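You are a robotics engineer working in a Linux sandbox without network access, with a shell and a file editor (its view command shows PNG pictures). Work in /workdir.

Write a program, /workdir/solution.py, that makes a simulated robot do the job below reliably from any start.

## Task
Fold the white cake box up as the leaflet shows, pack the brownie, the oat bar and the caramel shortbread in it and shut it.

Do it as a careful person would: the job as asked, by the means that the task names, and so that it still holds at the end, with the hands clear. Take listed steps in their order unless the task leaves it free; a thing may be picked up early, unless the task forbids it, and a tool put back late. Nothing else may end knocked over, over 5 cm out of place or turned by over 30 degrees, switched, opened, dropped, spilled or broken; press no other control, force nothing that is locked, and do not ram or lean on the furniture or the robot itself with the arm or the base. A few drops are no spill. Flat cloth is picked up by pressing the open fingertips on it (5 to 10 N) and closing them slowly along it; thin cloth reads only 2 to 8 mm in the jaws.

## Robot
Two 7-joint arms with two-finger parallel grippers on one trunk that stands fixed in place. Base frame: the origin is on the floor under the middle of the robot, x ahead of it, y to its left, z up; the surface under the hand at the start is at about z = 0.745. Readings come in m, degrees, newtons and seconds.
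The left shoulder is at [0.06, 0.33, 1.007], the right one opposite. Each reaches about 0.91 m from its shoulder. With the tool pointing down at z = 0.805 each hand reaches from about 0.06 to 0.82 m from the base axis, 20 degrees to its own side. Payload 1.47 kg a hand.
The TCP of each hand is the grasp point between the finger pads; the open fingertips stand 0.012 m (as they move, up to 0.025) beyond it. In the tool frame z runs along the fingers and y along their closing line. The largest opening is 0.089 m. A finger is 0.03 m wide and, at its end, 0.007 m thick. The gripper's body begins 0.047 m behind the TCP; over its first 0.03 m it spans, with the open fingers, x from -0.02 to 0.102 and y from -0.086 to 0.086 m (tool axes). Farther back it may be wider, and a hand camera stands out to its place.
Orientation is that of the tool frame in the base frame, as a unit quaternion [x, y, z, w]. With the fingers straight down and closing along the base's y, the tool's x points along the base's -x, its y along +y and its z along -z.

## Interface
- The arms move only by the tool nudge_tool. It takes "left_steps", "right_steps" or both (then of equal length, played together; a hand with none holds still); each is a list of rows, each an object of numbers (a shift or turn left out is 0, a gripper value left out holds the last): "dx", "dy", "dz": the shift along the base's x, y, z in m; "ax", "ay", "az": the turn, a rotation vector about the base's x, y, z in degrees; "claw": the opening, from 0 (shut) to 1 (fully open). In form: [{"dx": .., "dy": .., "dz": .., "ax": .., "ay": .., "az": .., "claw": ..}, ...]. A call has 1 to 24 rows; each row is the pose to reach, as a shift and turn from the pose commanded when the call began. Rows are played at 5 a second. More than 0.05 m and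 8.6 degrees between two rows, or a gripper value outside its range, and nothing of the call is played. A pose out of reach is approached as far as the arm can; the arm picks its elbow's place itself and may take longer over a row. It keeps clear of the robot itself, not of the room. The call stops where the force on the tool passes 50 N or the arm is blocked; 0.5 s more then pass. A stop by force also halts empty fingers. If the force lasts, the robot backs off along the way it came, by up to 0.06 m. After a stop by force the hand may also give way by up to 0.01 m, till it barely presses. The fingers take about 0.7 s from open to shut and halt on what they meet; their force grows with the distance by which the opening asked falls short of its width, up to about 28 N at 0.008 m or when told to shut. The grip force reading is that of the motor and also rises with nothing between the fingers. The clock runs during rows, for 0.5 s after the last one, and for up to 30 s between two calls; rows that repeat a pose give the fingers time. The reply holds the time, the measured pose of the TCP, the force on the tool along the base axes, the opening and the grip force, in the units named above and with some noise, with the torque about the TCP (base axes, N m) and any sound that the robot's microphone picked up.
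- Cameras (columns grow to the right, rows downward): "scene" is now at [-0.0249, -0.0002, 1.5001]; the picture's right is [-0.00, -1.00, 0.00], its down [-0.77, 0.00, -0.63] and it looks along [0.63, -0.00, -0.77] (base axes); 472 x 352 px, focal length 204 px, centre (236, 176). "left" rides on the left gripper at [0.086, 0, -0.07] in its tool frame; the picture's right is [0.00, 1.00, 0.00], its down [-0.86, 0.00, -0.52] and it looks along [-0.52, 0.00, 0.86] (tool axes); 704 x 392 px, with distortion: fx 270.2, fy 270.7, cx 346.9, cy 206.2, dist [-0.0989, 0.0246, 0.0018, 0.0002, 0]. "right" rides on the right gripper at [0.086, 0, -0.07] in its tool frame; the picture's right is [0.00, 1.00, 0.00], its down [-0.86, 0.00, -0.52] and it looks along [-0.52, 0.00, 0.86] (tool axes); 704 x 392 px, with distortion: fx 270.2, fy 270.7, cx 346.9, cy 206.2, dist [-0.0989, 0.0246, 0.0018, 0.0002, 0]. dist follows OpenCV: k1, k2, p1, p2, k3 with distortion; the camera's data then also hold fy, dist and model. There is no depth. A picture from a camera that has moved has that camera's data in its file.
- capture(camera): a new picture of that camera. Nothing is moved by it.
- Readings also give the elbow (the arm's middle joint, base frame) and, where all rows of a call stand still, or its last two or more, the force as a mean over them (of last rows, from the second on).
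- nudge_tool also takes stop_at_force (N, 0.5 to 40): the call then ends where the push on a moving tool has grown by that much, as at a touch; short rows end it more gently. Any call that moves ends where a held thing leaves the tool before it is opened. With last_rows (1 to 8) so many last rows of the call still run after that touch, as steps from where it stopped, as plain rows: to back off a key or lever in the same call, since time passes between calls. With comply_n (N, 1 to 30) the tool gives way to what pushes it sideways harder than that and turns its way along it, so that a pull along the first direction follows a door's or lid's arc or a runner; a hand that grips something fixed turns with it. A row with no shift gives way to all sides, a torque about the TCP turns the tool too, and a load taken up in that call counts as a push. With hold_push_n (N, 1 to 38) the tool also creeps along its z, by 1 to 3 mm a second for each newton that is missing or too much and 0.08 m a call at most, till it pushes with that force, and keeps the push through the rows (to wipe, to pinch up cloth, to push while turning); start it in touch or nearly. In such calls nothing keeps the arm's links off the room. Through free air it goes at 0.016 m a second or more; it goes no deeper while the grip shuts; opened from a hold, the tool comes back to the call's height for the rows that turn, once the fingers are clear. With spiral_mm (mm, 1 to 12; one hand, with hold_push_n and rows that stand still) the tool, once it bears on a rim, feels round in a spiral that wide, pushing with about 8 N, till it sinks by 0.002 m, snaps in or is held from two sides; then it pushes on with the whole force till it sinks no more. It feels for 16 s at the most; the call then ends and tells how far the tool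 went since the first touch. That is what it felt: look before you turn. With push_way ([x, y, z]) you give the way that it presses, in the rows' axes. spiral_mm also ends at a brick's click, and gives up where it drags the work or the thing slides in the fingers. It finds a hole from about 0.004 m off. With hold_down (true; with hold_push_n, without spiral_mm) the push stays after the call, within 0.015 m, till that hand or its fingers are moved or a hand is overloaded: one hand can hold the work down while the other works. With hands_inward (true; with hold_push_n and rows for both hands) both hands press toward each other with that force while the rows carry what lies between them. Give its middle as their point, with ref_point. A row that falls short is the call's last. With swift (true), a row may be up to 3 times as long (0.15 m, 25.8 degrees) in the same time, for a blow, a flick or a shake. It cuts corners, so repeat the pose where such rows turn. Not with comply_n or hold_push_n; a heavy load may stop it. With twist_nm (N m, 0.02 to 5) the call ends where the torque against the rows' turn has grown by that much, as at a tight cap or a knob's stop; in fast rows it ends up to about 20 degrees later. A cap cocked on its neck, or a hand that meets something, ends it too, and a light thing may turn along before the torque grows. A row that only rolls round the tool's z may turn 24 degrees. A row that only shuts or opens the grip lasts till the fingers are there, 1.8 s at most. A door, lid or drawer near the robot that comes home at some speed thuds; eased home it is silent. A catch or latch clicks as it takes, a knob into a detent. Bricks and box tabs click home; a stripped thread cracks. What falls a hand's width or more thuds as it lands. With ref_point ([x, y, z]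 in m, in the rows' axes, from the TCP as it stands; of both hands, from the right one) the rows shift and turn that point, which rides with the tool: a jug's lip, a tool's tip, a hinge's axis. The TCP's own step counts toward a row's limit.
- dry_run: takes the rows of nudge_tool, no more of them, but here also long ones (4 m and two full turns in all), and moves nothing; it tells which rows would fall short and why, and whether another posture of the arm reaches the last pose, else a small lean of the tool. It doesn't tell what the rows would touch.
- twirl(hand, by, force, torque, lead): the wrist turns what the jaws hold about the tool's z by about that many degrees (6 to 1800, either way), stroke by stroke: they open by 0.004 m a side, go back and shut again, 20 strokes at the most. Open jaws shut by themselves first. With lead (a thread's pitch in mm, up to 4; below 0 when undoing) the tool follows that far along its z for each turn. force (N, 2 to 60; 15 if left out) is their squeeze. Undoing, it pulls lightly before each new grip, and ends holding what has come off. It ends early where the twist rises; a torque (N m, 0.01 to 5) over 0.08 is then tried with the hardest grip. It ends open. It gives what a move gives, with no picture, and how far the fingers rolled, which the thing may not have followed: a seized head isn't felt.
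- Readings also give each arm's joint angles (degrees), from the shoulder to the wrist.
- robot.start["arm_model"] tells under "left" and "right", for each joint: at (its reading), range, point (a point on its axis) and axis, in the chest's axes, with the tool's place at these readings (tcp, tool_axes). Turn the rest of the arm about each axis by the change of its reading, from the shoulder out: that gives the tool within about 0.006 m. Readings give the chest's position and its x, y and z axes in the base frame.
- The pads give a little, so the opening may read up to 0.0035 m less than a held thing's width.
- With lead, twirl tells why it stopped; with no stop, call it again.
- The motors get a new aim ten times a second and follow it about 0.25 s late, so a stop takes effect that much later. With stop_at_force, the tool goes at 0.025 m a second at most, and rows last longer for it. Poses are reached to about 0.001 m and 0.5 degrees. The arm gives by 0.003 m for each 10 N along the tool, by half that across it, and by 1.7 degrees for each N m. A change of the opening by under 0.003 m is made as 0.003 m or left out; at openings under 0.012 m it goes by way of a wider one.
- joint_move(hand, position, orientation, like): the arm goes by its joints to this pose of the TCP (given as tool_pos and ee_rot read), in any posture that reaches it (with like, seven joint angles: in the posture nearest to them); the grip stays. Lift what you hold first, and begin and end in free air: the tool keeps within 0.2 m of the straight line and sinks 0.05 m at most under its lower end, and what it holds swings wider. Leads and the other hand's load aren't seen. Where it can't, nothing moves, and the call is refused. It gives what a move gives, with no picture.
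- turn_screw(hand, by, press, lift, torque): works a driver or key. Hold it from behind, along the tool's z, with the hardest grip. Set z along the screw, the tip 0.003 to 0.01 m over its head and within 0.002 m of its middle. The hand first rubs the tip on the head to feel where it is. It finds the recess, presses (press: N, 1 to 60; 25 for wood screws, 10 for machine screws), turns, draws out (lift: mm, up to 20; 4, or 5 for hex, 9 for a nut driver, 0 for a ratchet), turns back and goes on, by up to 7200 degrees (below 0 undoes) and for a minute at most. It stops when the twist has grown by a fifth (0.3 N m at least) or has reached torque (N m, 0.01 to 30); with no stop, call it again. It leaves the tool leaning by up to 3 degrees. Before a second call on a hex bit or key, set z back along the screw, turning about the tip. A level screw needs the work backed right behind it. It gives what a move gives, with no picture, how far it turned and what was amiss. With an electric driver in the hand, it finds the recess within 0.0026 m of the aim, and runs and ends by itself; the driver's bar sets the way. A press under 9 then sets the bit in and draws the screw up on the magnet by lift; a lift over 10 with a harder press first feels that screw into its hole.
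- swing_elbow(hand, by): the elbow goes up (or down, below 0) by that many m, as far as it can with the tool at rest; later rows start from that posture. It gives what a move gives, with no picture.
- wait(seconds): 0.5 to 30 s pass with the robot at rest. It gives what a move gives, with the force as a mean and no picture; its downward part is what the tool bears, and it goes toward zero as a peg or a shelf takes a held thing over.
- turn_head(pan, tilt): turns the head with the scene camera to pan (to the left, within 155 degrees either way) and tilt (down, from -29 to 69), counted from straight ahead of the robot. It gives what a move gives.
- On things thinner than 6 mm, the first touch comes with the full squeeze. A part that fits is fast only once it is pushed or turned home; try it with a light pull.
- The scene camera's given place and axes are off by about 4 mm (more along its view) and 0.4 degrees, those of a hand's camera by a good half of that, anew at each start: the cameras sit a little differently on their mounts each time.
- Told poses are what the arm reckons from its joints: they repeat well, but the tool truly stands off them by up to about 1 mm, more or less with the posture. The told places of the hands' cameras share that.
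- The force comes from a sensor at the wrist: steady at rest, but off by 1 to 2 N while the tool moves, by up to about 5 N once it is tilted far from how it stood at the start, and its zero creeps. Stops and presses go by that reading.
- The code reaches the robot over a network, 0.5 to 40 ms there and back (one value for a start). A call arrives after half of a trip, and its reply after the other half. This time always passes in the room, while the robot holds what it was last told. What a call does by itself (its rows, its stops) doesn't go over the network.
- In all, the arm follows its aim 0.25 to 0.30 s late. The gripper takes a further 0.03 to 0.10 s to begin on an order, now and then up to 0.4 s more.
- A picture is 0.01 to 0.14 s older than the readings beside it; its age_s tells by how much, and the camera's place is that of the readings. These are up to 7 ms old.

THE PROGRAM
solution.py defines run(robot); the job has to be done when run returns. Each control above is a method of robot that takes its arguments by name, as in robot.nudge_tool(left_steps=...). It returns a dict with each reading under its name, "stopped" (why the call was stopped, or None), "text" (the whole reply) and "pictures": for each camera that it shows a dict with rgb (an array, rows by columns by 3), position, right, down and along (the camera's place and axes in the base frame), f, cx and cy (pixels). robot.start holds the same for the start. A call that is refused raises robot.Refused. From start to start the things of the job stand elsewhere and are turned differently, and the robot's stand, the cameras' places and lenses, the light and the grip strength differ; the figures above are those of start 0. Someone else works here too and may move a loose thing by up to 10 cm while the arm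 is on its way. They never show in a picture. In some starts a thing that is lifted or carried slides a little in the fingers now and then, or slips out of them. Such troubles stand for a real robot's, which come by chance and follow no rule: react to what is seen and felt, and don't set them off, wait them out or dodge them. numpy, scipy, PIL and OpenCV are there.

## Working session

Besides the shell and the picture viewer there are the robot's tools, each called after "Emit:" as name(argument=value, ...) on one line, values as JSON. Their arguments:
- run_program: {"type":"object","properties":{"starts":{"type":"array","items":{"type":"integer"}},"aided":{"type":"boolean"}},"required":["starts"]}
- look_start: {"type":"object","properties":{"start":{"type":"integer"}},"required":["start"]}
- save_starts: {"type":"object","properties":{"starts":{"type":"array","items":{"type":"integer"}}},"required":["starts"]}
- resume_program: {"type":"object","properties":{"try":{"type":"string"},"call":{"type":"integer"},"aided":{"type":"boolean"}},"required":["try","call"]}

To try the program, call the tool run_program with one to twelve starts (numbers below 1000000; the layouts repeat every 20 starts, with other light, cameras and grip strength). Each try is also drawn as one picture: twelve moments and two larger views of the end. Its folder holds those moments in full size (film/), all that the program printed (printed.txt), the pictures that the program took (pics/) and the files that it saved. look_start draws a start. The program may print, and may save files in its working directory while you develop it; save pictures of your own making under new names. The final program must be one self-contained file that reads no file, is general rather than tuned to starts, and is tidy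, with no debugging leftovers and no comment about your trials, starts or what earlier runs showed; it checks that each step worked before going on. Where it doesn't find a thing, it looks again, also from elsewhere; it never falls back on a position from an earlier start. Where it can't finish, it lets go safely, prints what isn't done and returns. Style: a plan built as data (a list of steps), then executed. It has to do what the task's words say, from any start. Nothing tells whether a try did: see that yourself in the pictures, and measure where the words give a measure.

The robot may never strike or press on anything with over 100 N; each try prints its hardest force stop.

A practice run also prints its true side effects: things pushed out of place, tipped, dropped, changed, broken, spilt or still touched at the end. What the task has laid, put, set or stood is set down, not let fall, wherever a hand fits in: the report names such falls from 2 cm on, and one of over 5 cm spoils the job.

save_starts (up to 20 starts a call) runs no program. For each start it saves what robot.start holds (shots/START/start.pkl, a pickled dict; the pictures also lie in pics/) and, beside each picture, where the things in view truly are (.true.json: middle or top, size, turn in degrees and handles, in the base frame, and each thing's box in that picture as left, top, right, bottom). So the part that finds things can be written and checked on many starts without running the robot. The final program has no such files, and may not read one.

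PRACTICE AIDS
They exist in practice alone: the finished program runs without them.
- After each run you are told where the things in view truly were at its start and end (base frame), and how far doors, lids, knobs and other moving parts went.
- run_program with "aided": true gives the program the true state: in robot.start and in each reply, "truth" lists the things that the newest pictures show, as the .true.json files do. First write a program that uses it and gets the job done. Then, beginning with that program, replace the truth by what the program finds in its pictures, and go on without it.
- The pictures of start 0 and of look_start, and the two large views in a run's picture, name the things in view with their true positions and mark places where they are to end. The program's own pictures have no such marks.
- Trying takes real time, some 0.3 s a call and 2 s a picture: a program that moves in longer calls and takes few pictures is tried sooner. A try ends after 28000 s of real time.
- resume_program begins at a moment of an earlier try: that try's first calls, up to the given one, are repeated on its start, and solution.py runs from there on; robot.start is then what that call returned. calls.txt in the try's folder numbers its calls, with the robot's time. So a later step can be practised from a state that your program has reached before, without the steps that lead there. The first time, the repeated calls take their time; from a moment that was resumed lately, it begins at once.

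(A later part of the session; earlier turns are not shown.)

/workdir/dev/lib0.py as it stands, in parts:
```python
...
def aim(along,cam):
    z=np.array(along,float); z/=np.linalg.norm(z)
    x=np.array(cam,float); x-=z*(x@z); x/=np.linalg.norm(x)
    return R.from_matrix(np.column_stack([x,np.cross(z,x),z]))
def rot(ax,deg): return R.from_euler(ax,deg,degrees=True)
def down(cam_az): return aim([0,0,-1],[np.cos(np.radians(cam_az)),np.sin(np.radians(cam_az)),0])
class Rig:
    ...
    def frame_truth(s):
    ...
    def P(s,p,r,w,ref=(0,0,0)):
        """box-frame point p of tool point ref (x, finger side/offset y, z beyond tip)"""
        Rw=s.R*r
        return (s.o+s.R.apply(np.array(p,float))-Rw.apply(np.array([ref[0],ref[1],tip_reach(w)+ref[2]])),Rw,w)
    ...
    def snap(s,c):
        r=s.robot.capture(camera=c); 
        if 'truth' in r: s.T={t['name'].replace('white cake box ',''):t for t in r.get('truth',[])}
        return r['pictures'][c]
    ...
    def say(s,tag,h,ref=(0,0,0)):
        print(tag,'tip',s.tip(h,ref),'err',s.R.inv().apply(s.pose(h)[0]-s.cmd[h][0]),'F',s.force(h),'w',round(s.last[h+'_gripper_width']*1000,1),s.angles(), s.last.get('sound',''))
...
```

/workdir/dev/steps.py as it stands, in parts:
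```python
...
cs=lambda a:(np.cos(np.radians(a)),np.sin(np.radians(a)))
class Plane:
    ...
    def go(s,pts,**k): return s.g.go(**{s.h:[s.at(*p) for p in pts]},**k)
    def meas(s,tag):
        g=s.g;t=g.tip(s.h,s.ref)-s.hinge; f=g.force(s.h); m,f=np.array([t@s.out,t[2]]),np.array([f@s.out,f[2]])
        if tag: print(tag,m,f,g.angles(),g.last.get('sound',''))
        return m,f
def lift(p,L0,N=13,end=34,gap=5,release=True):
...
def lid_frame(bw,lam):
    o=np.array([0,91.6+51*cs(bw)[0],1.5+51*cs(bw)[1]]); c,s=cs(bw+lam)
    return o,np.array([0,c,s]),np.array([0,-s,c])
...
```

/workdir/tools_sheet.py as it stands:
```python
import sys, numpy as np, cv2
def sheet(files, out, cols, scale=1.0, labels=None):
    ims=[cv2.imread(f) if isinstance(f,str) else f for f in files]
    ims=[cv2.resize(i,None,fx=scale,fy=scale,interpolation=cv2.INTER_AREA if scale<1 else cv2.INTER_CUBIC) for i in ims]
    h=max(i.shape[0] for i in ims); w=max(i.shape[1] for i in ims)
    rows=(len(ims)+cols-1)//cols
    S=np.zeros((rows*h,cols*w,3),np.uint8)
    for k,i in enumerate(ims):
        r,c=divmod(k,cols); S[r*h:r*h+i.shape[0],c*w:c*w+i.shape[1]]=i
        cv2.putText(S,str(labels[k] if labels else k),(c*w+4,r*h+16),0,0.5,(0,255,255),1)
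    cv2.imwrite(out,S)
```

```bash
cd /workdir && cat dev/lib0.py && cat dev/steps.py && cat dev/e5.py
```

```text
import re
import numpy as np
from scipy.spatial.transform import Rotation as R, Slerp
np.set_printoptions(precision=1,suppress=True,linewidth=200)
FULL=88.9
def tip_reach(w):
    a=np.arccos((w/2-9.0)/55.0)
    return 55.0*np.sin(a)-29.9
def aim(along,cam):
    z=np.array(along,float); z/=np.linalg.norm(z)
    x=np.array(cam,float); x-=z*(x@z); x/=np.linalg.norm(x)
    return R.from_matrix(np.column_stack([x,np.cross(z,x),z]))
def rot(ax,deg): return R.from_euler(ax,deg,degrees=True)
def down(cam_az): return aim([0,0,-1],[np.cos(np.radians(cam_az)),np.sin(np.radians(cam_az)),0])
class Rig:
    def __init__(s,robot):
        s.robot=robot; s.last=robot.start; s.cmd={}; s.w={}; s.show=None
        for h in('left','right'): s.sync(h); s.w[h]=s.last[h+'_gripper_width']*1000
        s.o=np.zeros(3); s.R=R.identity(); s.T={}; s.note(s.last)
    def note(s,r):
        s.last=r
        s.T={t['name'].replace('white cake box ',''):t for t in r.get('truth',[])}
    def pose(s,h): return np.array(s.last[h+'_tool_pos'])*1000,R.from_quat(s.last[h+'_ee_rot'])
    def sync(s,h): s.cmd[h]=s.pose(h)
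    def frame_truth(s):
        b=s.T['white cake box']; P={'left side':(-86.5,0),'right side':(86.5,0),'front wall':(0,-91.5),'back wall':(0,91.5)}
        A=[(0,0)];B=[b['centre'][:2]]
        for n,p in P.items():
            if n in s.T: A.append(p);B.append(s.T[n]['pivot'][:2])
        if 'lid' in s.T and abs(s.T['back wall']['now'])<1 and abs(s.T['lid']['now'])<1: A+= [(0,229.4),(0,142.6)]; B+=[s.T['lid']['centre'][:2],s.T['lid']['pivot'][:2]]
        A=np.array(A,float);B=np.array(B)*1000;a=A-A.mean(0);b=B-B.mean(0)
        yaw=np.arctan2((a[:,0]*b[:,1]-a[:,1]*b[:,0]).sum(),(a*b).sum())
        s.R=R.from_euler('z',yaw); s.o=np.r_[B.mean(0),745.0]-s.R.apply(np.r_[A.mean(0),0])
        print('frame',s.o,round(np.degrees(yaw),2))
    def P(s,p,r,w,ref=(0,0,0)):
        """box-frame point p of tool point ref (x, finger side/offset y, z beyond tip)"""
        Rw=s.R*r
        return (s.o+s.R.apply(np.array(p,float))-Rw.apply(np.array([ref[0],ref[1],tip_reach(w)+ref[2]])),Rw,w)
    def tip(s,h,ref=(0,0,0)):
        p,r=s.pose(h); w=s.last[h+'_gripper_width']*1000
        return s.R.inv().apply(p+r.apply([ref[0],ref[1],tip_reach(w)+ref[2]])-s.o)
    def force(s,h): return s.R.inv().apply(s.last[h+'_force'])
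    def dense(s,h,way,step,turn):
        out=[];p0,r0=s.cmd[h];w0=s.w[h]
        for p,r,w in way:
            rv=(r*r0.inv()).as_rotvec()
            n=int(max(np.linalg.norm(p-p0)/step,np.degrees(np.linalg.norm(rv))/turn,1e-9)-1e-6)+1
            for i in range(1,n+1): out.append((p0+(p-p0)*i/n,R.from_rotvec(rv*i/n)*r0,w0+(w-w0)*i/n))
            p0,r0,w0=p,r,w
        return out
    def go(s,step=35,turn=8,left=None,right=None,**opt):
        paths={h:s.dense(h,w,step,turn) for h,w in(('left',left),('right',right)) if w}
        n=max(map(len,paths.values()))
        for h in paths: paths[h]+=[paths[h][-1]]*(n-len(paths[h]))
        k=0
        while k<n:
            arg={}; start={h:(*s.cmd[h],s.w[h]) for h in paths}
            for h,pa in paths.items():
                p0,r0=s.cmd[h]; rows=[]
                for p,r,w in pa[k:k+24]:
                    d=(p-p0)/1000; a=(r*r0.inv()).as_rotvec(degrees=True)
                    rows.append(dict(zip(('dx','dy','dz','ax','ay','az','claw'),map(float,(*d,*a,np.clip(w/FULL,0,1))))))
                arg[h+'_steps']=rows; s.cmd[h]=(p,r); s.w[h]=w
            s.note(s.robot.nudge_tool(**arg,**opt))
            extra=[l for l in s.last['text'].split('\n') if not l.startswith(('t:','left_','right_','chest','head pan','left joints','right joints','stops so far')) and 'as much as was asked' not in l]
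            if extra: print('  NOTE',extra)
            if any('short' in l or 'reach' in l for l in extra): raise RuntimeError(extra)
            why=s.last['stopped']
            if not why: k+=24; continue
            if 'left the tool' in why:
                for h in paths: s.sync(h)
                rest={h:pa[k+int(re.search(r'row (\d+)',why)[1])-1:] for h,pa in paths.items()}
                return s.go(step,turn,**rest,**opt)
            if 'now the measured one' in why:
                for h in s.cmd: s.sync(h)
                raise RuntimeError(why)
            for h,pa in paths.items():
                pts=[start[h]]+pa[k:k+24]; q=s.pose(h)[0]; best=None
                for (a,ra,wa),(b,rb,wb) in zip(pts,pts[1:]):
                    f=np.clip((q-a)@(b-a)/max((b-a)@(b-a),1e-9),0,1); c=a+f*(b-a); e=np.linalg.norm(q-c)
                    if best is None or e<best[0]: best=(e,c,R.from_rotvec((rb*ra.inv()).as_rotvec()*f)*ra,wa+f*(wb-wa))
                s.cmd[h]=best[1:3]; s.w[h]=best[3]
            return why
    def jump(s,h,P,like=None):
        p,r,w=P; kw={'like':like} if like else {}
        s.note(s.robot.joint_move(hand=h,position=list(map(float,p/1000)),orientation=list(map(float,r.as_quat())),**kw)); s.cmd[h]=(p,r)
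        print('jump',h,s.last['stopped'],s.last[h+'_joint angles'],s.pose(h)[0]-p)
    def snap(s,c):
        r=s.robot.capture(camera=c); 
        if 'truth' in r: s.T={t['name'].replace('white cake box ',''):t for t in r.get('truth',[])}
        return r['pictures'][c]
    def angles(s):
        ab=lambda n:''.join(x[0] for x in n.split()).upper() if n!='lid' else 'lid'
        b=s.T.get('white cake box')
        return ' '.join(f"{ab(n)}={t['now']:.0f}" for n,t in sorted(s.T.items()) if 'now' in t and abs(t['now'])>0.4 and (s.show is None or ab(n) in s.show))+(f" | {s.R.inv().apply(np.array(b['centre'])*1000-s.o).round().astype(int)} {b['yaw']:.0f} t{b['tilt']}" if b else '')
    def say(s,tag,h,ref=(0,0,0)):
        print(tag,'tip',s.tip(h,ref),'err',s.R.inv().apply(s.pose(h)[0]-s.cmd[h][0]),'F',s.force(h),'w',round(s.last[h+'_gripper_width']*1000,1),s.angles(), s.last.get('sound',''))
    def hold(s,h,n,lean=(0,0)):
        opt=dict(hold_push_n=n,hold_down=True,push_way=[0,0,-1])
        s.note(s.robot.nudge_tool(**{h+'_steps':[{'dx':0.0}]*6},**opt))
        for i in range(4):
            f=np.array(s.last[h+'_force'])[:2]+s.R.apply([*lean,0])[:2]; d=f/1.7/1000
            if np.linalg.norm(f)<1.5: break
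            s.note(s.robot.nudge_tool(**{h+'_steps':[{'dx':float(d[0]*k),'dy':float(d[1]*k)} for k in(.33,.66,1,1,1)]},**opt))
        s.say(f' hold {i}',h)
        s.sync(h)
UP=np.array([0,0,1.])
cs=lambda a:(np.cos(np.radians(a)),np.sin(np.radians(a)))
class Plane:
    def __init__(s,g,h,hinge,out,r,w,ref):
        s.g,s.h,s.hinge,s.out,s.r,s.w,s.ref=g,h,np.array([*hinge,0.]),np.array([*out,0.]),r,w,ref
    def at(s,d,z): return s.g.P(s.hinge+s.out*d+UP*z,s.r,s.w,s.ref)
    def go(s,pts,**k): return s.g.go(**{s.h:[s.at(*p) for p in pts]},**k)
    def meas(s,tag):
        g=s.g;t=g.tip(s.h,s.ref)-s.hinge; f=g.force(s.h); m,f=np.array([t@s.out,t[2]]),np.array([f@s.out,f[2]])
        if tag: print(tag,m,f,g.angles(),g.last.get('sound',''))
        return m,f
def lift(p,L0,N=13,end=34,gap=5,release=True):
    p.go([(L0+gap,70),(L0+gap,5)])
    p.go([(L0+gap,-3)],step=1.5,stop_at_force=1.5)
    z0=p.meas('')[0][1]
    c=np.array([L0-N/3,z0-0.3]); p.go([(L0+gap,z0),c],step=1.5)
    for i in range(4):
        m,f=p.meas('')
        if abs(N-f[0])<N/12 and m[1]<z0+0.5: break
        c+=[-(N-f[0])/1.6,min(0,z0-m[1])+max(0,f[1]-1.5)/3.5]; p.go([c],step=1)
    m,f=p.meas(f'loaded {i}'); off=c-m; L=m[0]
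    def arc(a):
        c,s=cs(a); return np.array([(L+off[0])*c-off[1]*s,z0+(L+off[0])*s+off[1]*c])
    p.go([arc(b) for b in np.linspace(0,end,13)[1:]],step=20); m,f=p.meas(f'arc')
    if not release: return L
    p.go([(L0+gap,m[1]-6)],step=5); return p.meas('released')
def raise_(p,L0,a0,below=12,pre=3):
    p.go([(L0+6,2),(L0*cs(a0)[0]-pre,2)],step=4); p.meas('under')
    pts=[]
    for a in range(a0+8,91,10):
        c,s=cs(a); pts.append((L0*c+1.5*s-pre,min(L0-below,2+L0*(s-cs(a0)[1]))))
    p.go(pts[:3],step=L0/13); p.meas('push'); p.go(pts[3:],step=L0/8); p.meas('push')
def overfold(p,end,cycles):
    on=lambda a,rad=40:np.array([rad*cs(a)[0]+1.5*cs(a)[1],1.5+rad*cs(a)[1]-1.5*cs(a)[0]])
    want=on(end); cmd=want-[0,5]
    for c in range(cycles):
        p.go([on(a) for a in range(80 if c else 100,141,12)]+[(on(140)+cmd)/2,cmd],step=10)
        for k in range(3):
            e=want-p.meas('')[0]
            if e[1]>-1: break
            cmd=cmd+e*[1,1.1]; p.go([cmd],step=2)
        p.meas(f'over {k}')
        p.go([on(a) for a in range(140,60,-12)],step=15); p.meas(' free')
def side(g,h,sx,r,y=20,n=3,end=159):
    p=Plane(g,h,(sx*86.5,y),(sx,0),r,0,(-15,0,0))
    g.show=('LS','LFE') if sx<0 else ('RS','RFE')
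    lift(p,51.5); raise_(p,51.5,6,pre=4)
    overfold(p,end,n)
    p.go([(20,85)])
def twist(g,h,hinge,axis,flap,r,rad,first,end,back,cycles=1,wide=50,approach=70):
    """grip a flap (direction flap from the hinge point) and turn it about axis"""
    hinge,axis,flap=(np.array(v,float) for v in(hinge,axis,flap))
    def at(a,w,off=0):
        T=R.from_rotvec(axis*np.radians(a))
        return g.P(hinge+T.apply(flap*rad-r.apply([0,0,off])),T*r,w)
    arc=lambda a,b:[at(x,0) for x in np.linspace(a,b,int(abs(b-a)/8)+2)[1:]]
    g.go(**{h:[at(first,wide,approach),at(first,wide)]})
    g.go(**{h:[at(first,wide*k) for k in(.75,.5,.25,.05,0,0)]}); g.say('gripped',h)
    for c in range(cycles):
        g.go(**{h:arc(back if c else first,end)}); g.say('twist',h)
        g.go(**{h:arc(end,back)})
    g.go(**{h:[at(back,10),at(back,20),at(back,24),at(back,24,approach)]}); g.say('free',h)
def ear(g,h,sx,sy,end=160,lean=3,cycles=3,first=-15):
    g.show=[('L' if sx<0 else 'R')+x for x in('S','FE' if sy<0 else 'BE')]
    up=np.array([sx*cs(lean)[1],0,cs(lean)[0]]); flap=np.array([0,sy,0.])
    twist(g,h,np.array([sx*86.5,sy*88.2,1.5])+up*33,up*sx*sy,flap,aim(-up,-sx*flap),46,first,end,86,cycles,wide=80)
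def pin(g,h,xy,n=26,push=(0,0),lean=20):
    r=rot('x',lean)*down(-90) if h=='right' else rot('x',-lean)*down(90)
    g.go(**{h:[g.P([*xy,100],r,0),g.P([*xy,15],r,0)]})
    g.go(**{h:[g.P([*xy,7],r,0)]},step=2); g.hold(h,n,push); g.snap(h); g.frame_truth()
    return r
def unpin(g,h,z=100):
    p,r=g.cmd[h]; q=g.pose(h)[0]
    g.go(**{h:[(p+[0,0,4],r,0),(p+[0,0,8],r,0),(p+[0,0,12],r,0),(p+[0,0,16],r,0),(p+[0,0,z],r,0)]}); g.sync(h)
def front_wall(g,h):
    g.show=('FW','WT','IW','LS','RS','LFE','RFE')
    r=rot('x',-1.5)*down(-90)
    lift(Plane(g,h,(0,-146),(0,-1),r,0,(-15,0,0)),54,N=11,end=60)
    p=Plane(g,h,(0,-91.5),(0,-1),r,0,(-15,0,0))
    p.go([(114,2),(104,2)],step=4)
    p.go([(L*cs(a)[0],L*cs(a)[1]-10) for a in range(15,100,10) for L in[np.interp(a,(5,25),(105,101))]],step=10); p.meas('up')
    pts=[(-3.3+42*cs(a)[0]+1.5*cs(a)[1],52.7+42*cs(a)[1]-1.5*cs(a)[0]) for a in range(110,171,10)]
    p.go(pts,step=8); p.meas('level')
    p.go(pts[::-1]+[(10,92),(55,85),(55,130)],step=20); p.meas('free')
def roll(g,h,bend=55):
    def at(din,dout,z,r=down(0)): return g.P([0,-91.5-(din+dout)/2,z],r,dout-din)
    def push(fw,b,rho=35):
        q=51.2*np.array(cs(fw))+6.6*np.array(cs(fw+10))+rho*np.array(cs(fw+b))+1.5*np.array(cs(fw+b-90))+[0,1.5]
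        return at(q[0]+7,q[0]+67,q[1])
    g.go(**{h:[at(55,115,120),at(55,115,78)]})
    for fw in (50,60,70,80,90): g.go(**{h:[push(fw,bend)]},step=6); g.say(f'fw {fw}',h)
    for b in (65,75): g.go(**{h:[push(90,b)]},step=6); g.say(f'b {b}',h)
    g.go(**{h:[at(-36,16,61)]},step=4); g.say('level',h)
    for psi in range(10,91,10):
        c,s=cs(psi)
        g.go(**{h:[at(-(2+6*psi/90)-36*c,np.interp(psi,(10,30),(12,1.5)),60-6*psi/90-36*s)]},step=2); g.say(f'psi {psi}',h); print('   grip',g.last[h+'_grasp_force'])
    P=at(-8.1,1.5,18); g.go(**{h:[(P[0],P[1],0)]*3}); g.say('pinch',h); g.snap('left')
    g.go(**{h:[at(-20,12,19)]},step=3); g.say('open',h)
    g.go(**{h:[at(-40,30,19),at(-40,30,120)]}); g.snap('left'); g.snap(h); g.say('free',h)
def flap_pt(fw,wt,iw,rho):
    e=lambda a:np.array([-cs(a)[0],cs(a)[1]])
    return np.array([-91.5,1.5])+51.2*e(fw)+6.6*e(fw+wt)+rho*e(fw+wt+iw)+1.5*e(fw+wt+iw-90)
def lid_frame(bw,lam):
    o=np.array([0,91.6+51*cs(bw)[0],1.5+51*cs(bw)[1]]); c,s=cs(bw+lam)
    return o,np.array([0,c,s]),np.array([0,-s,c])
def pin2(g,h,xy,r,n=22,push=(0,0)):
    g.go(**{h:[g.P([*xy,100],r,0),g.P([*xy,15],r,0)]})
    g.go(**{h:[g.P([*xy,6],r,0)]},step=2); g.hold(h,n,push); g.snap(h); g.frame_truth()
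def run(robot):
    g=Rig(robot); g.snap('left'); g.snap('right'); g.frame_truth(); g.w['right']=0; g.w['left']=0
    h='left'; g.show=('BW','lid','LF','LBE','RBE')
    r=rot('x',1.5)*down(90)
    p=Plane(g,h,(0,142.6),(0,1),r,0,(-15,0,0)); L=218.5
    L=lift(p,L,N=9,end=22,release=False)
    for part in ((26,30),(34,38),(44,50),(58,)):
        p.go([((L-np.interp(a,(22,40),(5,2)))*cs(a)[0],(L-np.interp(a,(22,40),(5,2)))*cs(a)[1]-np.interp(a,(28,50),(0,14))) for a in part],step=10); p.meas(f'arc {part}')
    p.go([(L*cs(a)[0]+3,L*cs(a)[1]-14) for a in (45,35,25)]+[(L+10,80),(L+10,160)],step=25); p.meas('free')
    g.snap(h); lam=g.T['lid']['now']; assert lam>20
    def at(bw,lam,tuck,w,rad=22,pull=0):
        o,e,n=lid_frame(bw,lam); t=e*cs(tuck)[0]+n*cs(tuck)[1]
        return g.P(o+e*(174+pull)+t*rad,aim(-t,[1,0,0]),w)
    g.go(left=[at(0,lam,0,60,80)]); g.say('before',h); g.snap(h)
    g.go(left=[at(0,lam,0,60)]+[at(0,lam,0,w) for w in(45,30,15,3,0,0)]); g.say('gripped',h)
    for part in ((5,10,15,20),(30,40,50),(60,70,80,88)):
        g.go(left=[at(b,lam,-b/8,0,pull=1.5) for b in part]); g.say(f'bw {part}',h)
    g.go(left=[at(b,lam,0,0) for b in (80,70,60,50,45)]); g.say('back',h)
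    g.go(left=[at(45,lam,0,w) for w in(10,20,40)]+[at(45,lam,0,40,80)]); g.say('free',h); g.snap(h); g.snap('scene'); g.snap('right')
```

```bash
cd /workdir && cat dev/e6.py && ls runs && cat show.py && cat rect.py
```

```text
def run(robot):
    g=Rig(robot); g.frame_truth()
    rL=down(0); rR=down(-90)
    g.jump('right',g.P([0,-200,200],rR,FULL),like=[30,20,0,90,0,70,130])
    g.jump('left',g.P([0,150,200],rL,FULL),like=[20,20,0,90,0,70,0])
    g.snap('right'); g.snap('left'); g.frame_truth()
    g.go(left=[g.P([140,80,100],rL,0)])
    rH=pin(g,'right',(0,-15),push=(6,0))
    side(g,'left',1,rot('y',1.5)*rL); unpin(g,'right')
    g.go(left=[g.P([50,200,120],down(90),0)],right=[g.P([-60,-160,120],down(0),0),g.P([-150,-160,120],down(90),0),g.P([-160,-100,120],down(180),0)])
    rH=pin(g,'left',(0,15),push=(-6,0))
    side(g,'right',-1,rot('y',-1.5)*down(180),y=-20)
    g.go(right=[g.P([-130,-130,100],down(90),0),g.P([-130,-130,100],down(0),0),g.P([-130,-130,100],rR,0)])
    unpin(g,'left',20); pin(g,'left',(0,60),24,push=(0,-4))
    ear(g,'right',-1,-1); ear(g,'right',1,-1)
    g.go(right=[g.P([0,-200,100],rR,0)]); g.snap('right'); g.frame_truth()
    front_wall(g,'right'); g.snap('right')
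    roll(g,'right',50)
002_start1
003_start1
004_start2
005_start2
006_start2
007_start2
008_start2
009_start2
010_start2
011_start2
012_start2
013_start2
014_start2
015_start2
016_start2
017_start2
018_start2
019_start2
020_start2
021_start2
022_start2
023_start2
024_start2
025_start2
026_start2
027_start2
028_start2
029_start2
030_start2
031_start2
032_start2
033_start2
034_start2
035_start2
import sys,glob,cv2
from tools_sheet import sheet
run=sorted(glob.glob('runs/*'))[-1] if sys.argv[1]=='last' else glob.glob('runs/%s*'%sys.argv[1])[0]
fs=[f for f in sorted(glob.glob(run+'/pics/*.png')) if '/000_' not in f]
sel=sys.argv[2] if len(sys.argv)>2 else ':'
fs=eval('fs[%s]'%sel) if ':' in sel else [fs[int(i)] for i in sel.split(',')]
cols=int(sys.argv[3]) if len(sys.argv)>3 else 2
sc=float(sys.argv[4]) if len(sys.argv)>4 else 1
ims=[cv2.imread(f) if 'scene' in f else cv2.rotate(cv2.imread(f),cv2.ROTATE_180) for f in fs]
sheet(ims,'view/a.png',cols,sc,[f.split('/')[-1] for f in fs]); print(run,len(fs))
import json,numpy as np,cv2
def load(f):
    p=json.load(open(f.replace('.png','.json'))); p['rgb']=cv2.imread(f)[...,::-1].copy(); return p
def project(p,P):
    d=P-np.array(p['position']); z=d@np.array(p['along']); x=d@np.array(p['right'])/z; y=d@np.array(p['down'])/z
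    if 'dist' in p:
        k1,k2,p1,p2,k3=p['dist']; r2=x*x+y*y; g=1+k1*r2+k2*r2*r2+k3*r2**3
        x,y=x*g+2*p1*x*y+p2*(r2+2*x*x), y*g+p1*(r2+2*y*y)+2*p2*x*y
    return np.stack([p['f']*x+p['cx'],p.get('fy',p['f'])*y+p['cy']],-1)
def rectify(p,c,yaw,z,xr,yr,s):
    X,Y=np.meshgrid(np.arange(xr[1],xr[0],-s),np.arange(yr[1],yr[0],-s),indexing='ij')
    a=np.radians(yaw)
    P=np.stack([c[0]+np.cos(a)*X-np.sin(a)*Y,c[1]+np.sin(a)*X+np.cos(a)*Y,np.full_like(X,z)],-1)
    uv=project(p,P).astype(np.float32)
    return cv2.remap(p['rgb'],uv[...,0]-.5,uv[...,1]-.5,cv2.INTER_CUBIC)
if __name__=='__main__':
    p=load('runs/002_start1/pics/011_left.png')
    s=1/3000
    im=rectify(p,[0.5713,0.1643],-14.3,0.748,(-.16,.16),(-.22,.38),s)[...,::-1].copy()
    im=cv2.convertScaleAbs(im,alpha=1.4)
    for y in range(-200,380,20):
        u=int((0.38-y/1000)/s); cv2.line(im,(u,0),(u,12),(0,255,255)); cv2.putText(im,str(y),(u-12,24),0,.4,(0,255,255))
    for x in range(-140,160,20):
        v=int((0.16-x/1000)/s); cv2.line(im,(0,v),(12,v),(0,255,255)); cv2.putText(im,str(x),(14,v+4),0,.4,(0,255,255))
    for y in range(-200,380,20):
        for x in range(-140,160,20): cv2.circle(im,(int((0.38-y/1000)/s),int((0.16-x/1000)/s)),1,(0,0,255),-1)
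    cv2.imwrite('view/a.png',im)
```

Emit:
resume_program(try="035_start2", call=170, aided=true)

```text
start 2: the program crashed; ended at 355 s after 13 calls; force stops 0; side effects: cake box is still touched; picture: runs/036_start2/film.png
truly, at the start (base frame, m): white cake box middle [0.518, 0.152, 0.746], turned -1.0 degrees; brownie middle [0.614, -0.191, 0.765], turned 131.0 degrees; white cake box inside top [0.518, 0.153, 0.748], turned -1.0 degrees; oat bar middle [0.542, -0.245, 0.764], turned 124.0 degrees; caramel shortbread middle [0.469, -0.298, 0.764], turned 129.0 degrees; white cake box left side middle [0.406, 0.154, 0.746], turned to 0.0 degrees (shut 90.0, open 0.0); white cake box left front ear middle [0.403, 0.036, 0.746], turned to -0.0 degrees (shut 90.0, open 0.0); white cake box front wall middle [0.515, 0.034, 0.746], turned to -0.0 degrees (shut 90.0, open 0.0); white cake box wall top middle [0.515, 0.005, 0.746], turned to -0.0 degrees (shut 90.0, open 0.0); white cake box inner wall middle [0.514, -0.023, 0.746], turned to 0.0 degrees (shut 90.0, open 0.0); white cake box left back ear middle [0.408, 0.271, 0.746], turned to 0.0 degrees (shut 90.0, open 0.0); white cake box back wall middle [0.52, 0.269, 0.746], turned to -0.0 degrees (shut 90.0, open 0.0); white cake box right side middle [0.63, 0.149, 0.746], turned to 0.0 degrees (shut 90.0, open 0.0); serving slate middle [0.542, -0.245, 0.749], turned 127.0 degrees; white cake box right front ear middle [0.627, 0.032, 0.746], turned to -0.0 degrees (shut 90.0, open 0.0); white cake box right back ear middle [0.632, 0.266, 0.746], turned to 0.0 degrees (shut 90.0, open 0.0)
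truly, at the end (base frame, m): white cake box middle [0.512, 0.151, 0.746], turned 0.0 degrees; brownie middle [0.614, -0.191, 0.765], turned 131.0 degrees; white cake box inside top [0.512, 0.153, 0.748], turned 0.0 degrees; oat bar middle [0.542, -0.245, 0.764], turned 124.0 degrees; caramel shortbread middle [0.469, -0.298, 0.764], turned 129.0 degrees; white cake box inner wall middle [0.512, 0.066, 0.774], turned to 100.0 degrees (shut 90.0, open 0.0); white cake box right side middle [0.599, 0.151, 0.772], turned to 89.0 degrees (shut 90.0, open 0.0); white cake box front wall middle [0.512, 0.059, 0.772], turned to 89.6 degrees (shut 90.0, open 0.0); white cake box wall top middle [0.512, 0.063, 0.798], turned to 79.0 degrees (shut 90.0, open 0.0); white cake box left side middle [0.426, 0.151, 0.772], turned to 90.3 degrees (shut 90.0, open 0.0); white cake box right front ear middle [0.57, 0.062, 0.773], turned to 89.6 degrees (shut 90.0, open 0.0); white cake box right back ear middle [0.572, 0.246, 0.772], turned to 76.0 degrees (shut 90.0, open 0.0); white cake box left back ear middle [0.454, 0.247, 0.772], turned to 75.5 degrees (shut 90.0, open 0.0); white cake box back wall middle [0.513, 0.268, 0.746], turned to 0.1 degrees (shut 90.0, open 0.0); white cake box lid flap middle [0.514, 0.485, 0.777], turned to 11.0 degrees (shut 90.0, open 0.0); white cake box lid middle [0.513, 0.379, 0.758], turned to 7.9 degrees (shut 90.0, open 0.0)
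truly, parts that move: white cake box left side turns from 90 (shut) to 0 (open) degrees: 0 at the start, 0 to 90.3 on the way, 90.3 at the end; white cake box left front ear turns from 90 (shut) to 0 (open) degrees: -0 at the start, -0 to -0 on the way, -0 at the end; white cake box front wall turns from 90 (shut) to 0 (open) degrees: -0 at the start, -0 to 89.6 on the way, 89.6 at the end; white cake box wall top turns from 90 (shut) to 0 (open) degrees: -0 at the start, -0 to 79.1 on the way, 79 at the end; white cake box inner wall turns from 90 (shut) to 0 (open) degrees: 0 at the start, 0 to 100 on the way, 100 at the end; white cake box left back ear turns from 90 (shut) to 0 (open) degrees: 0 at the start, 0 to 75.5 on the way, 75.5 at the end; white cake box back wall turns from 90 (shut) to 0 (open) degrees: -0 at the start, -0 to 4.9 on the way, 0.1 at the end; white cake box right side turns from 90 (shut) to 0 (open) degrees: 0 at the start, 0 to 89 on the way, 89 at the end
frame [512.4 151.  745. ] -0.17
loaded 1 [215.7   0.3] [8.4 0.2] LBE=76 RBE=76 | [0 0 1] 0 t0 
arc [201.6  81.2] [10.1  3.1] BW=5 LBE=76 lid=15 LF=3 RBE=76 | [0 0 1] 0 t0 
arc (26, 30) [188.4 106.9] [7.9 3.6] BW=1 LBE=76 lid=28 LF=3 RBE=76 | [0 0 1] 0 t0 
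arc (34, 38) [173.5 128.7] [9.  5.8] LBE=76 lid=36 LF=3 RBE=76 | [0 0 1] 0 t0 
arc (44, 50) [137.  149.4] [0.3 0.4] LBE=76 lid=8 LF=11 RBE=76 | [0 0 1] 0 t0 
arc (58,) [112.8 166.4] [0.4 0.4] LBE=76 lid=8 LF=11 RBE=76 | [0 0 1] 0 t0 
free [225.9 159.3] [0.1 0.3] LBE=76 lid=8 LF=11 RBE=76 | [0 0 1] 0 t0 
Traceback (most recent call last):
  File "solution.py", line 224, in run
    g.snap(h); lam=g.T['lid']['now']; assert lam>20
                                             ^^^^^^
AssertionError
```

View /workdir/runs/036_start2/film.png

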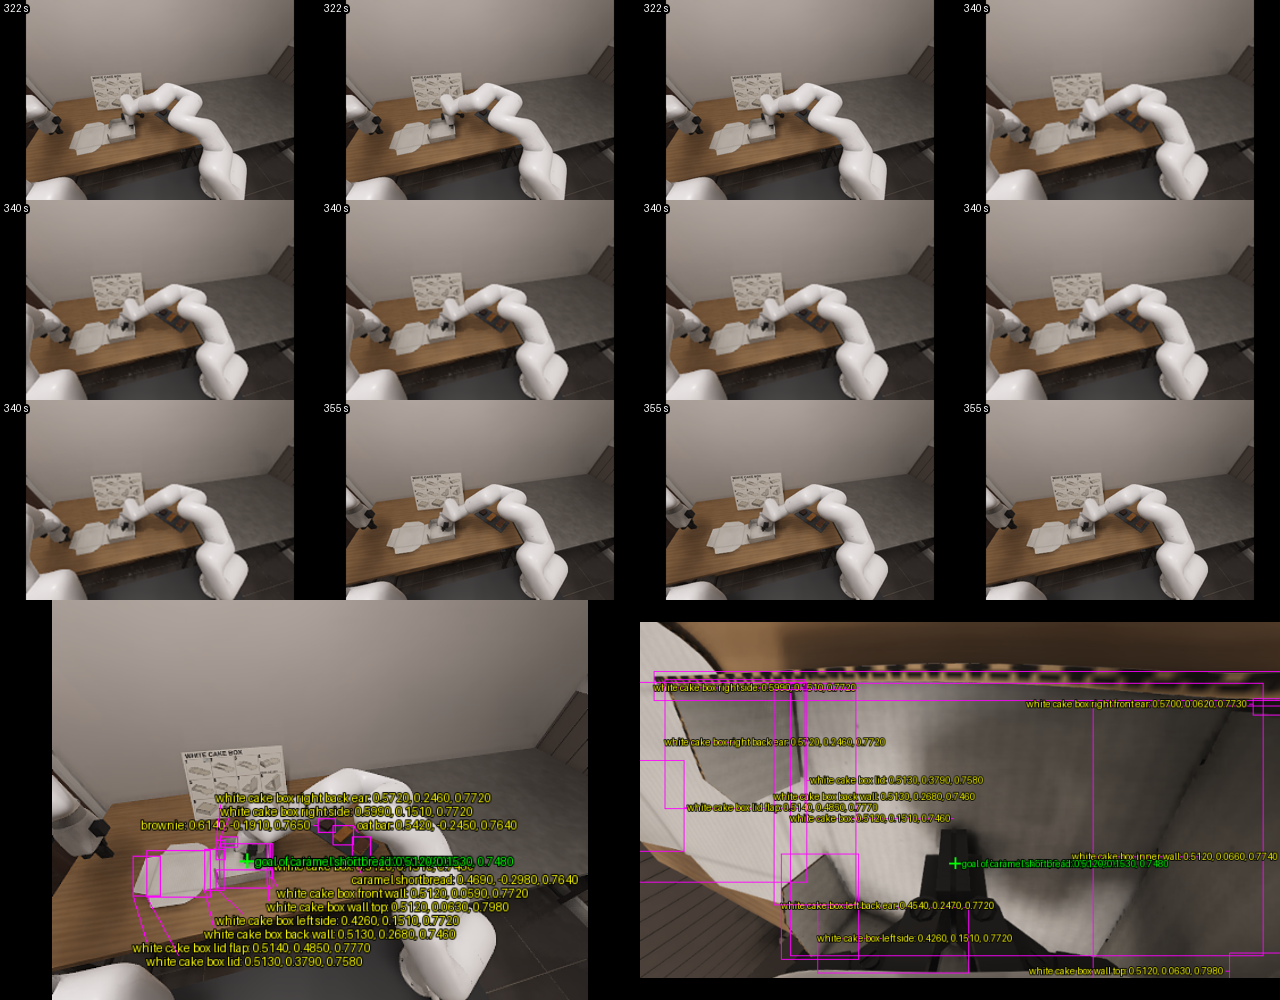

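```bash
cd /workdir && cat > dev/e5.py <<'EOF'
def run(robot):
    g=Rig(robot); g.snap('left'); g.snap('right'); g.frame_truth(); g.w['right']=0; g.w['left']=0
    h='left'; g.show=('BW','lid','LF','LBE','RBE')
    r=rot('x',1.5)*down(90)
    p=Plane(g,h,(0,142.6),(0,1),r,0,(-15,0,0)); L=218.5
    L=lift(p,L,N=9,end=22,release=False)
    pt=lambda a,d,dz:((L-d)*cs(a)[0],(L-d)*cs(a)[1]+dz)
    p.go([pt(26,5,0),pt(30,4,0)],step=10); p.meas('30')
    p.go([pt(34,3,0),pt(38,2,0)],step=10); p.meas('38')
    p.go([pt(42,0,-2)],step=10); p.meas('42')
    p.go([pt(a,-3,-6) for a in (36,28,20)]+[(L+15,60),(L+15,130)],step=25); p.meas('free')
    g.snap(h); lam=g.T['lid']['now']; assert lam>10
    def at(bw,lam,tuck,w,rad=22,pull=0):
        o,e,n=lid_frame(bw,lam); t=e*cs(tuck)[0]+n*cs(tuck)[1]
        return g.P(o+e*(174+pull)+t*rad,aim(-t,[1,0,0]),w)
    t0=35-lam
    g.go(left=[at(0,lam,t0,60,80)]); g.say('before',h); g.snap(h)
    g.go(left=[at(0,lam,t0,60)]+[at(0,lam,t0,w) for w in(45,30,15,3,0,0)]); g.say('gripped',h)
    for part in ((5,10,15,20),(30,40,50),(60,70,80,88)):
        g.go(left=[at(b,lam,max(0,t0-b),0,pull=3) for b in part]); g.say(f'bw {part}',h)
    g.go(left=[at(b,lam,0,0) for b in (80,70,60,50,45)]); g.say('back',h)
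    g.go(left=[at(45,lam,0,w) for w in(10,20,40)]+[at(45,lam,0,40,80)]); g.say('free',h); g.snap(h); g.snap('scene'); g.snap('right')
EOF
cat dev/lib0.py dev/steps.py dev/e5.py > solution.py
```

```text
(no output)
```

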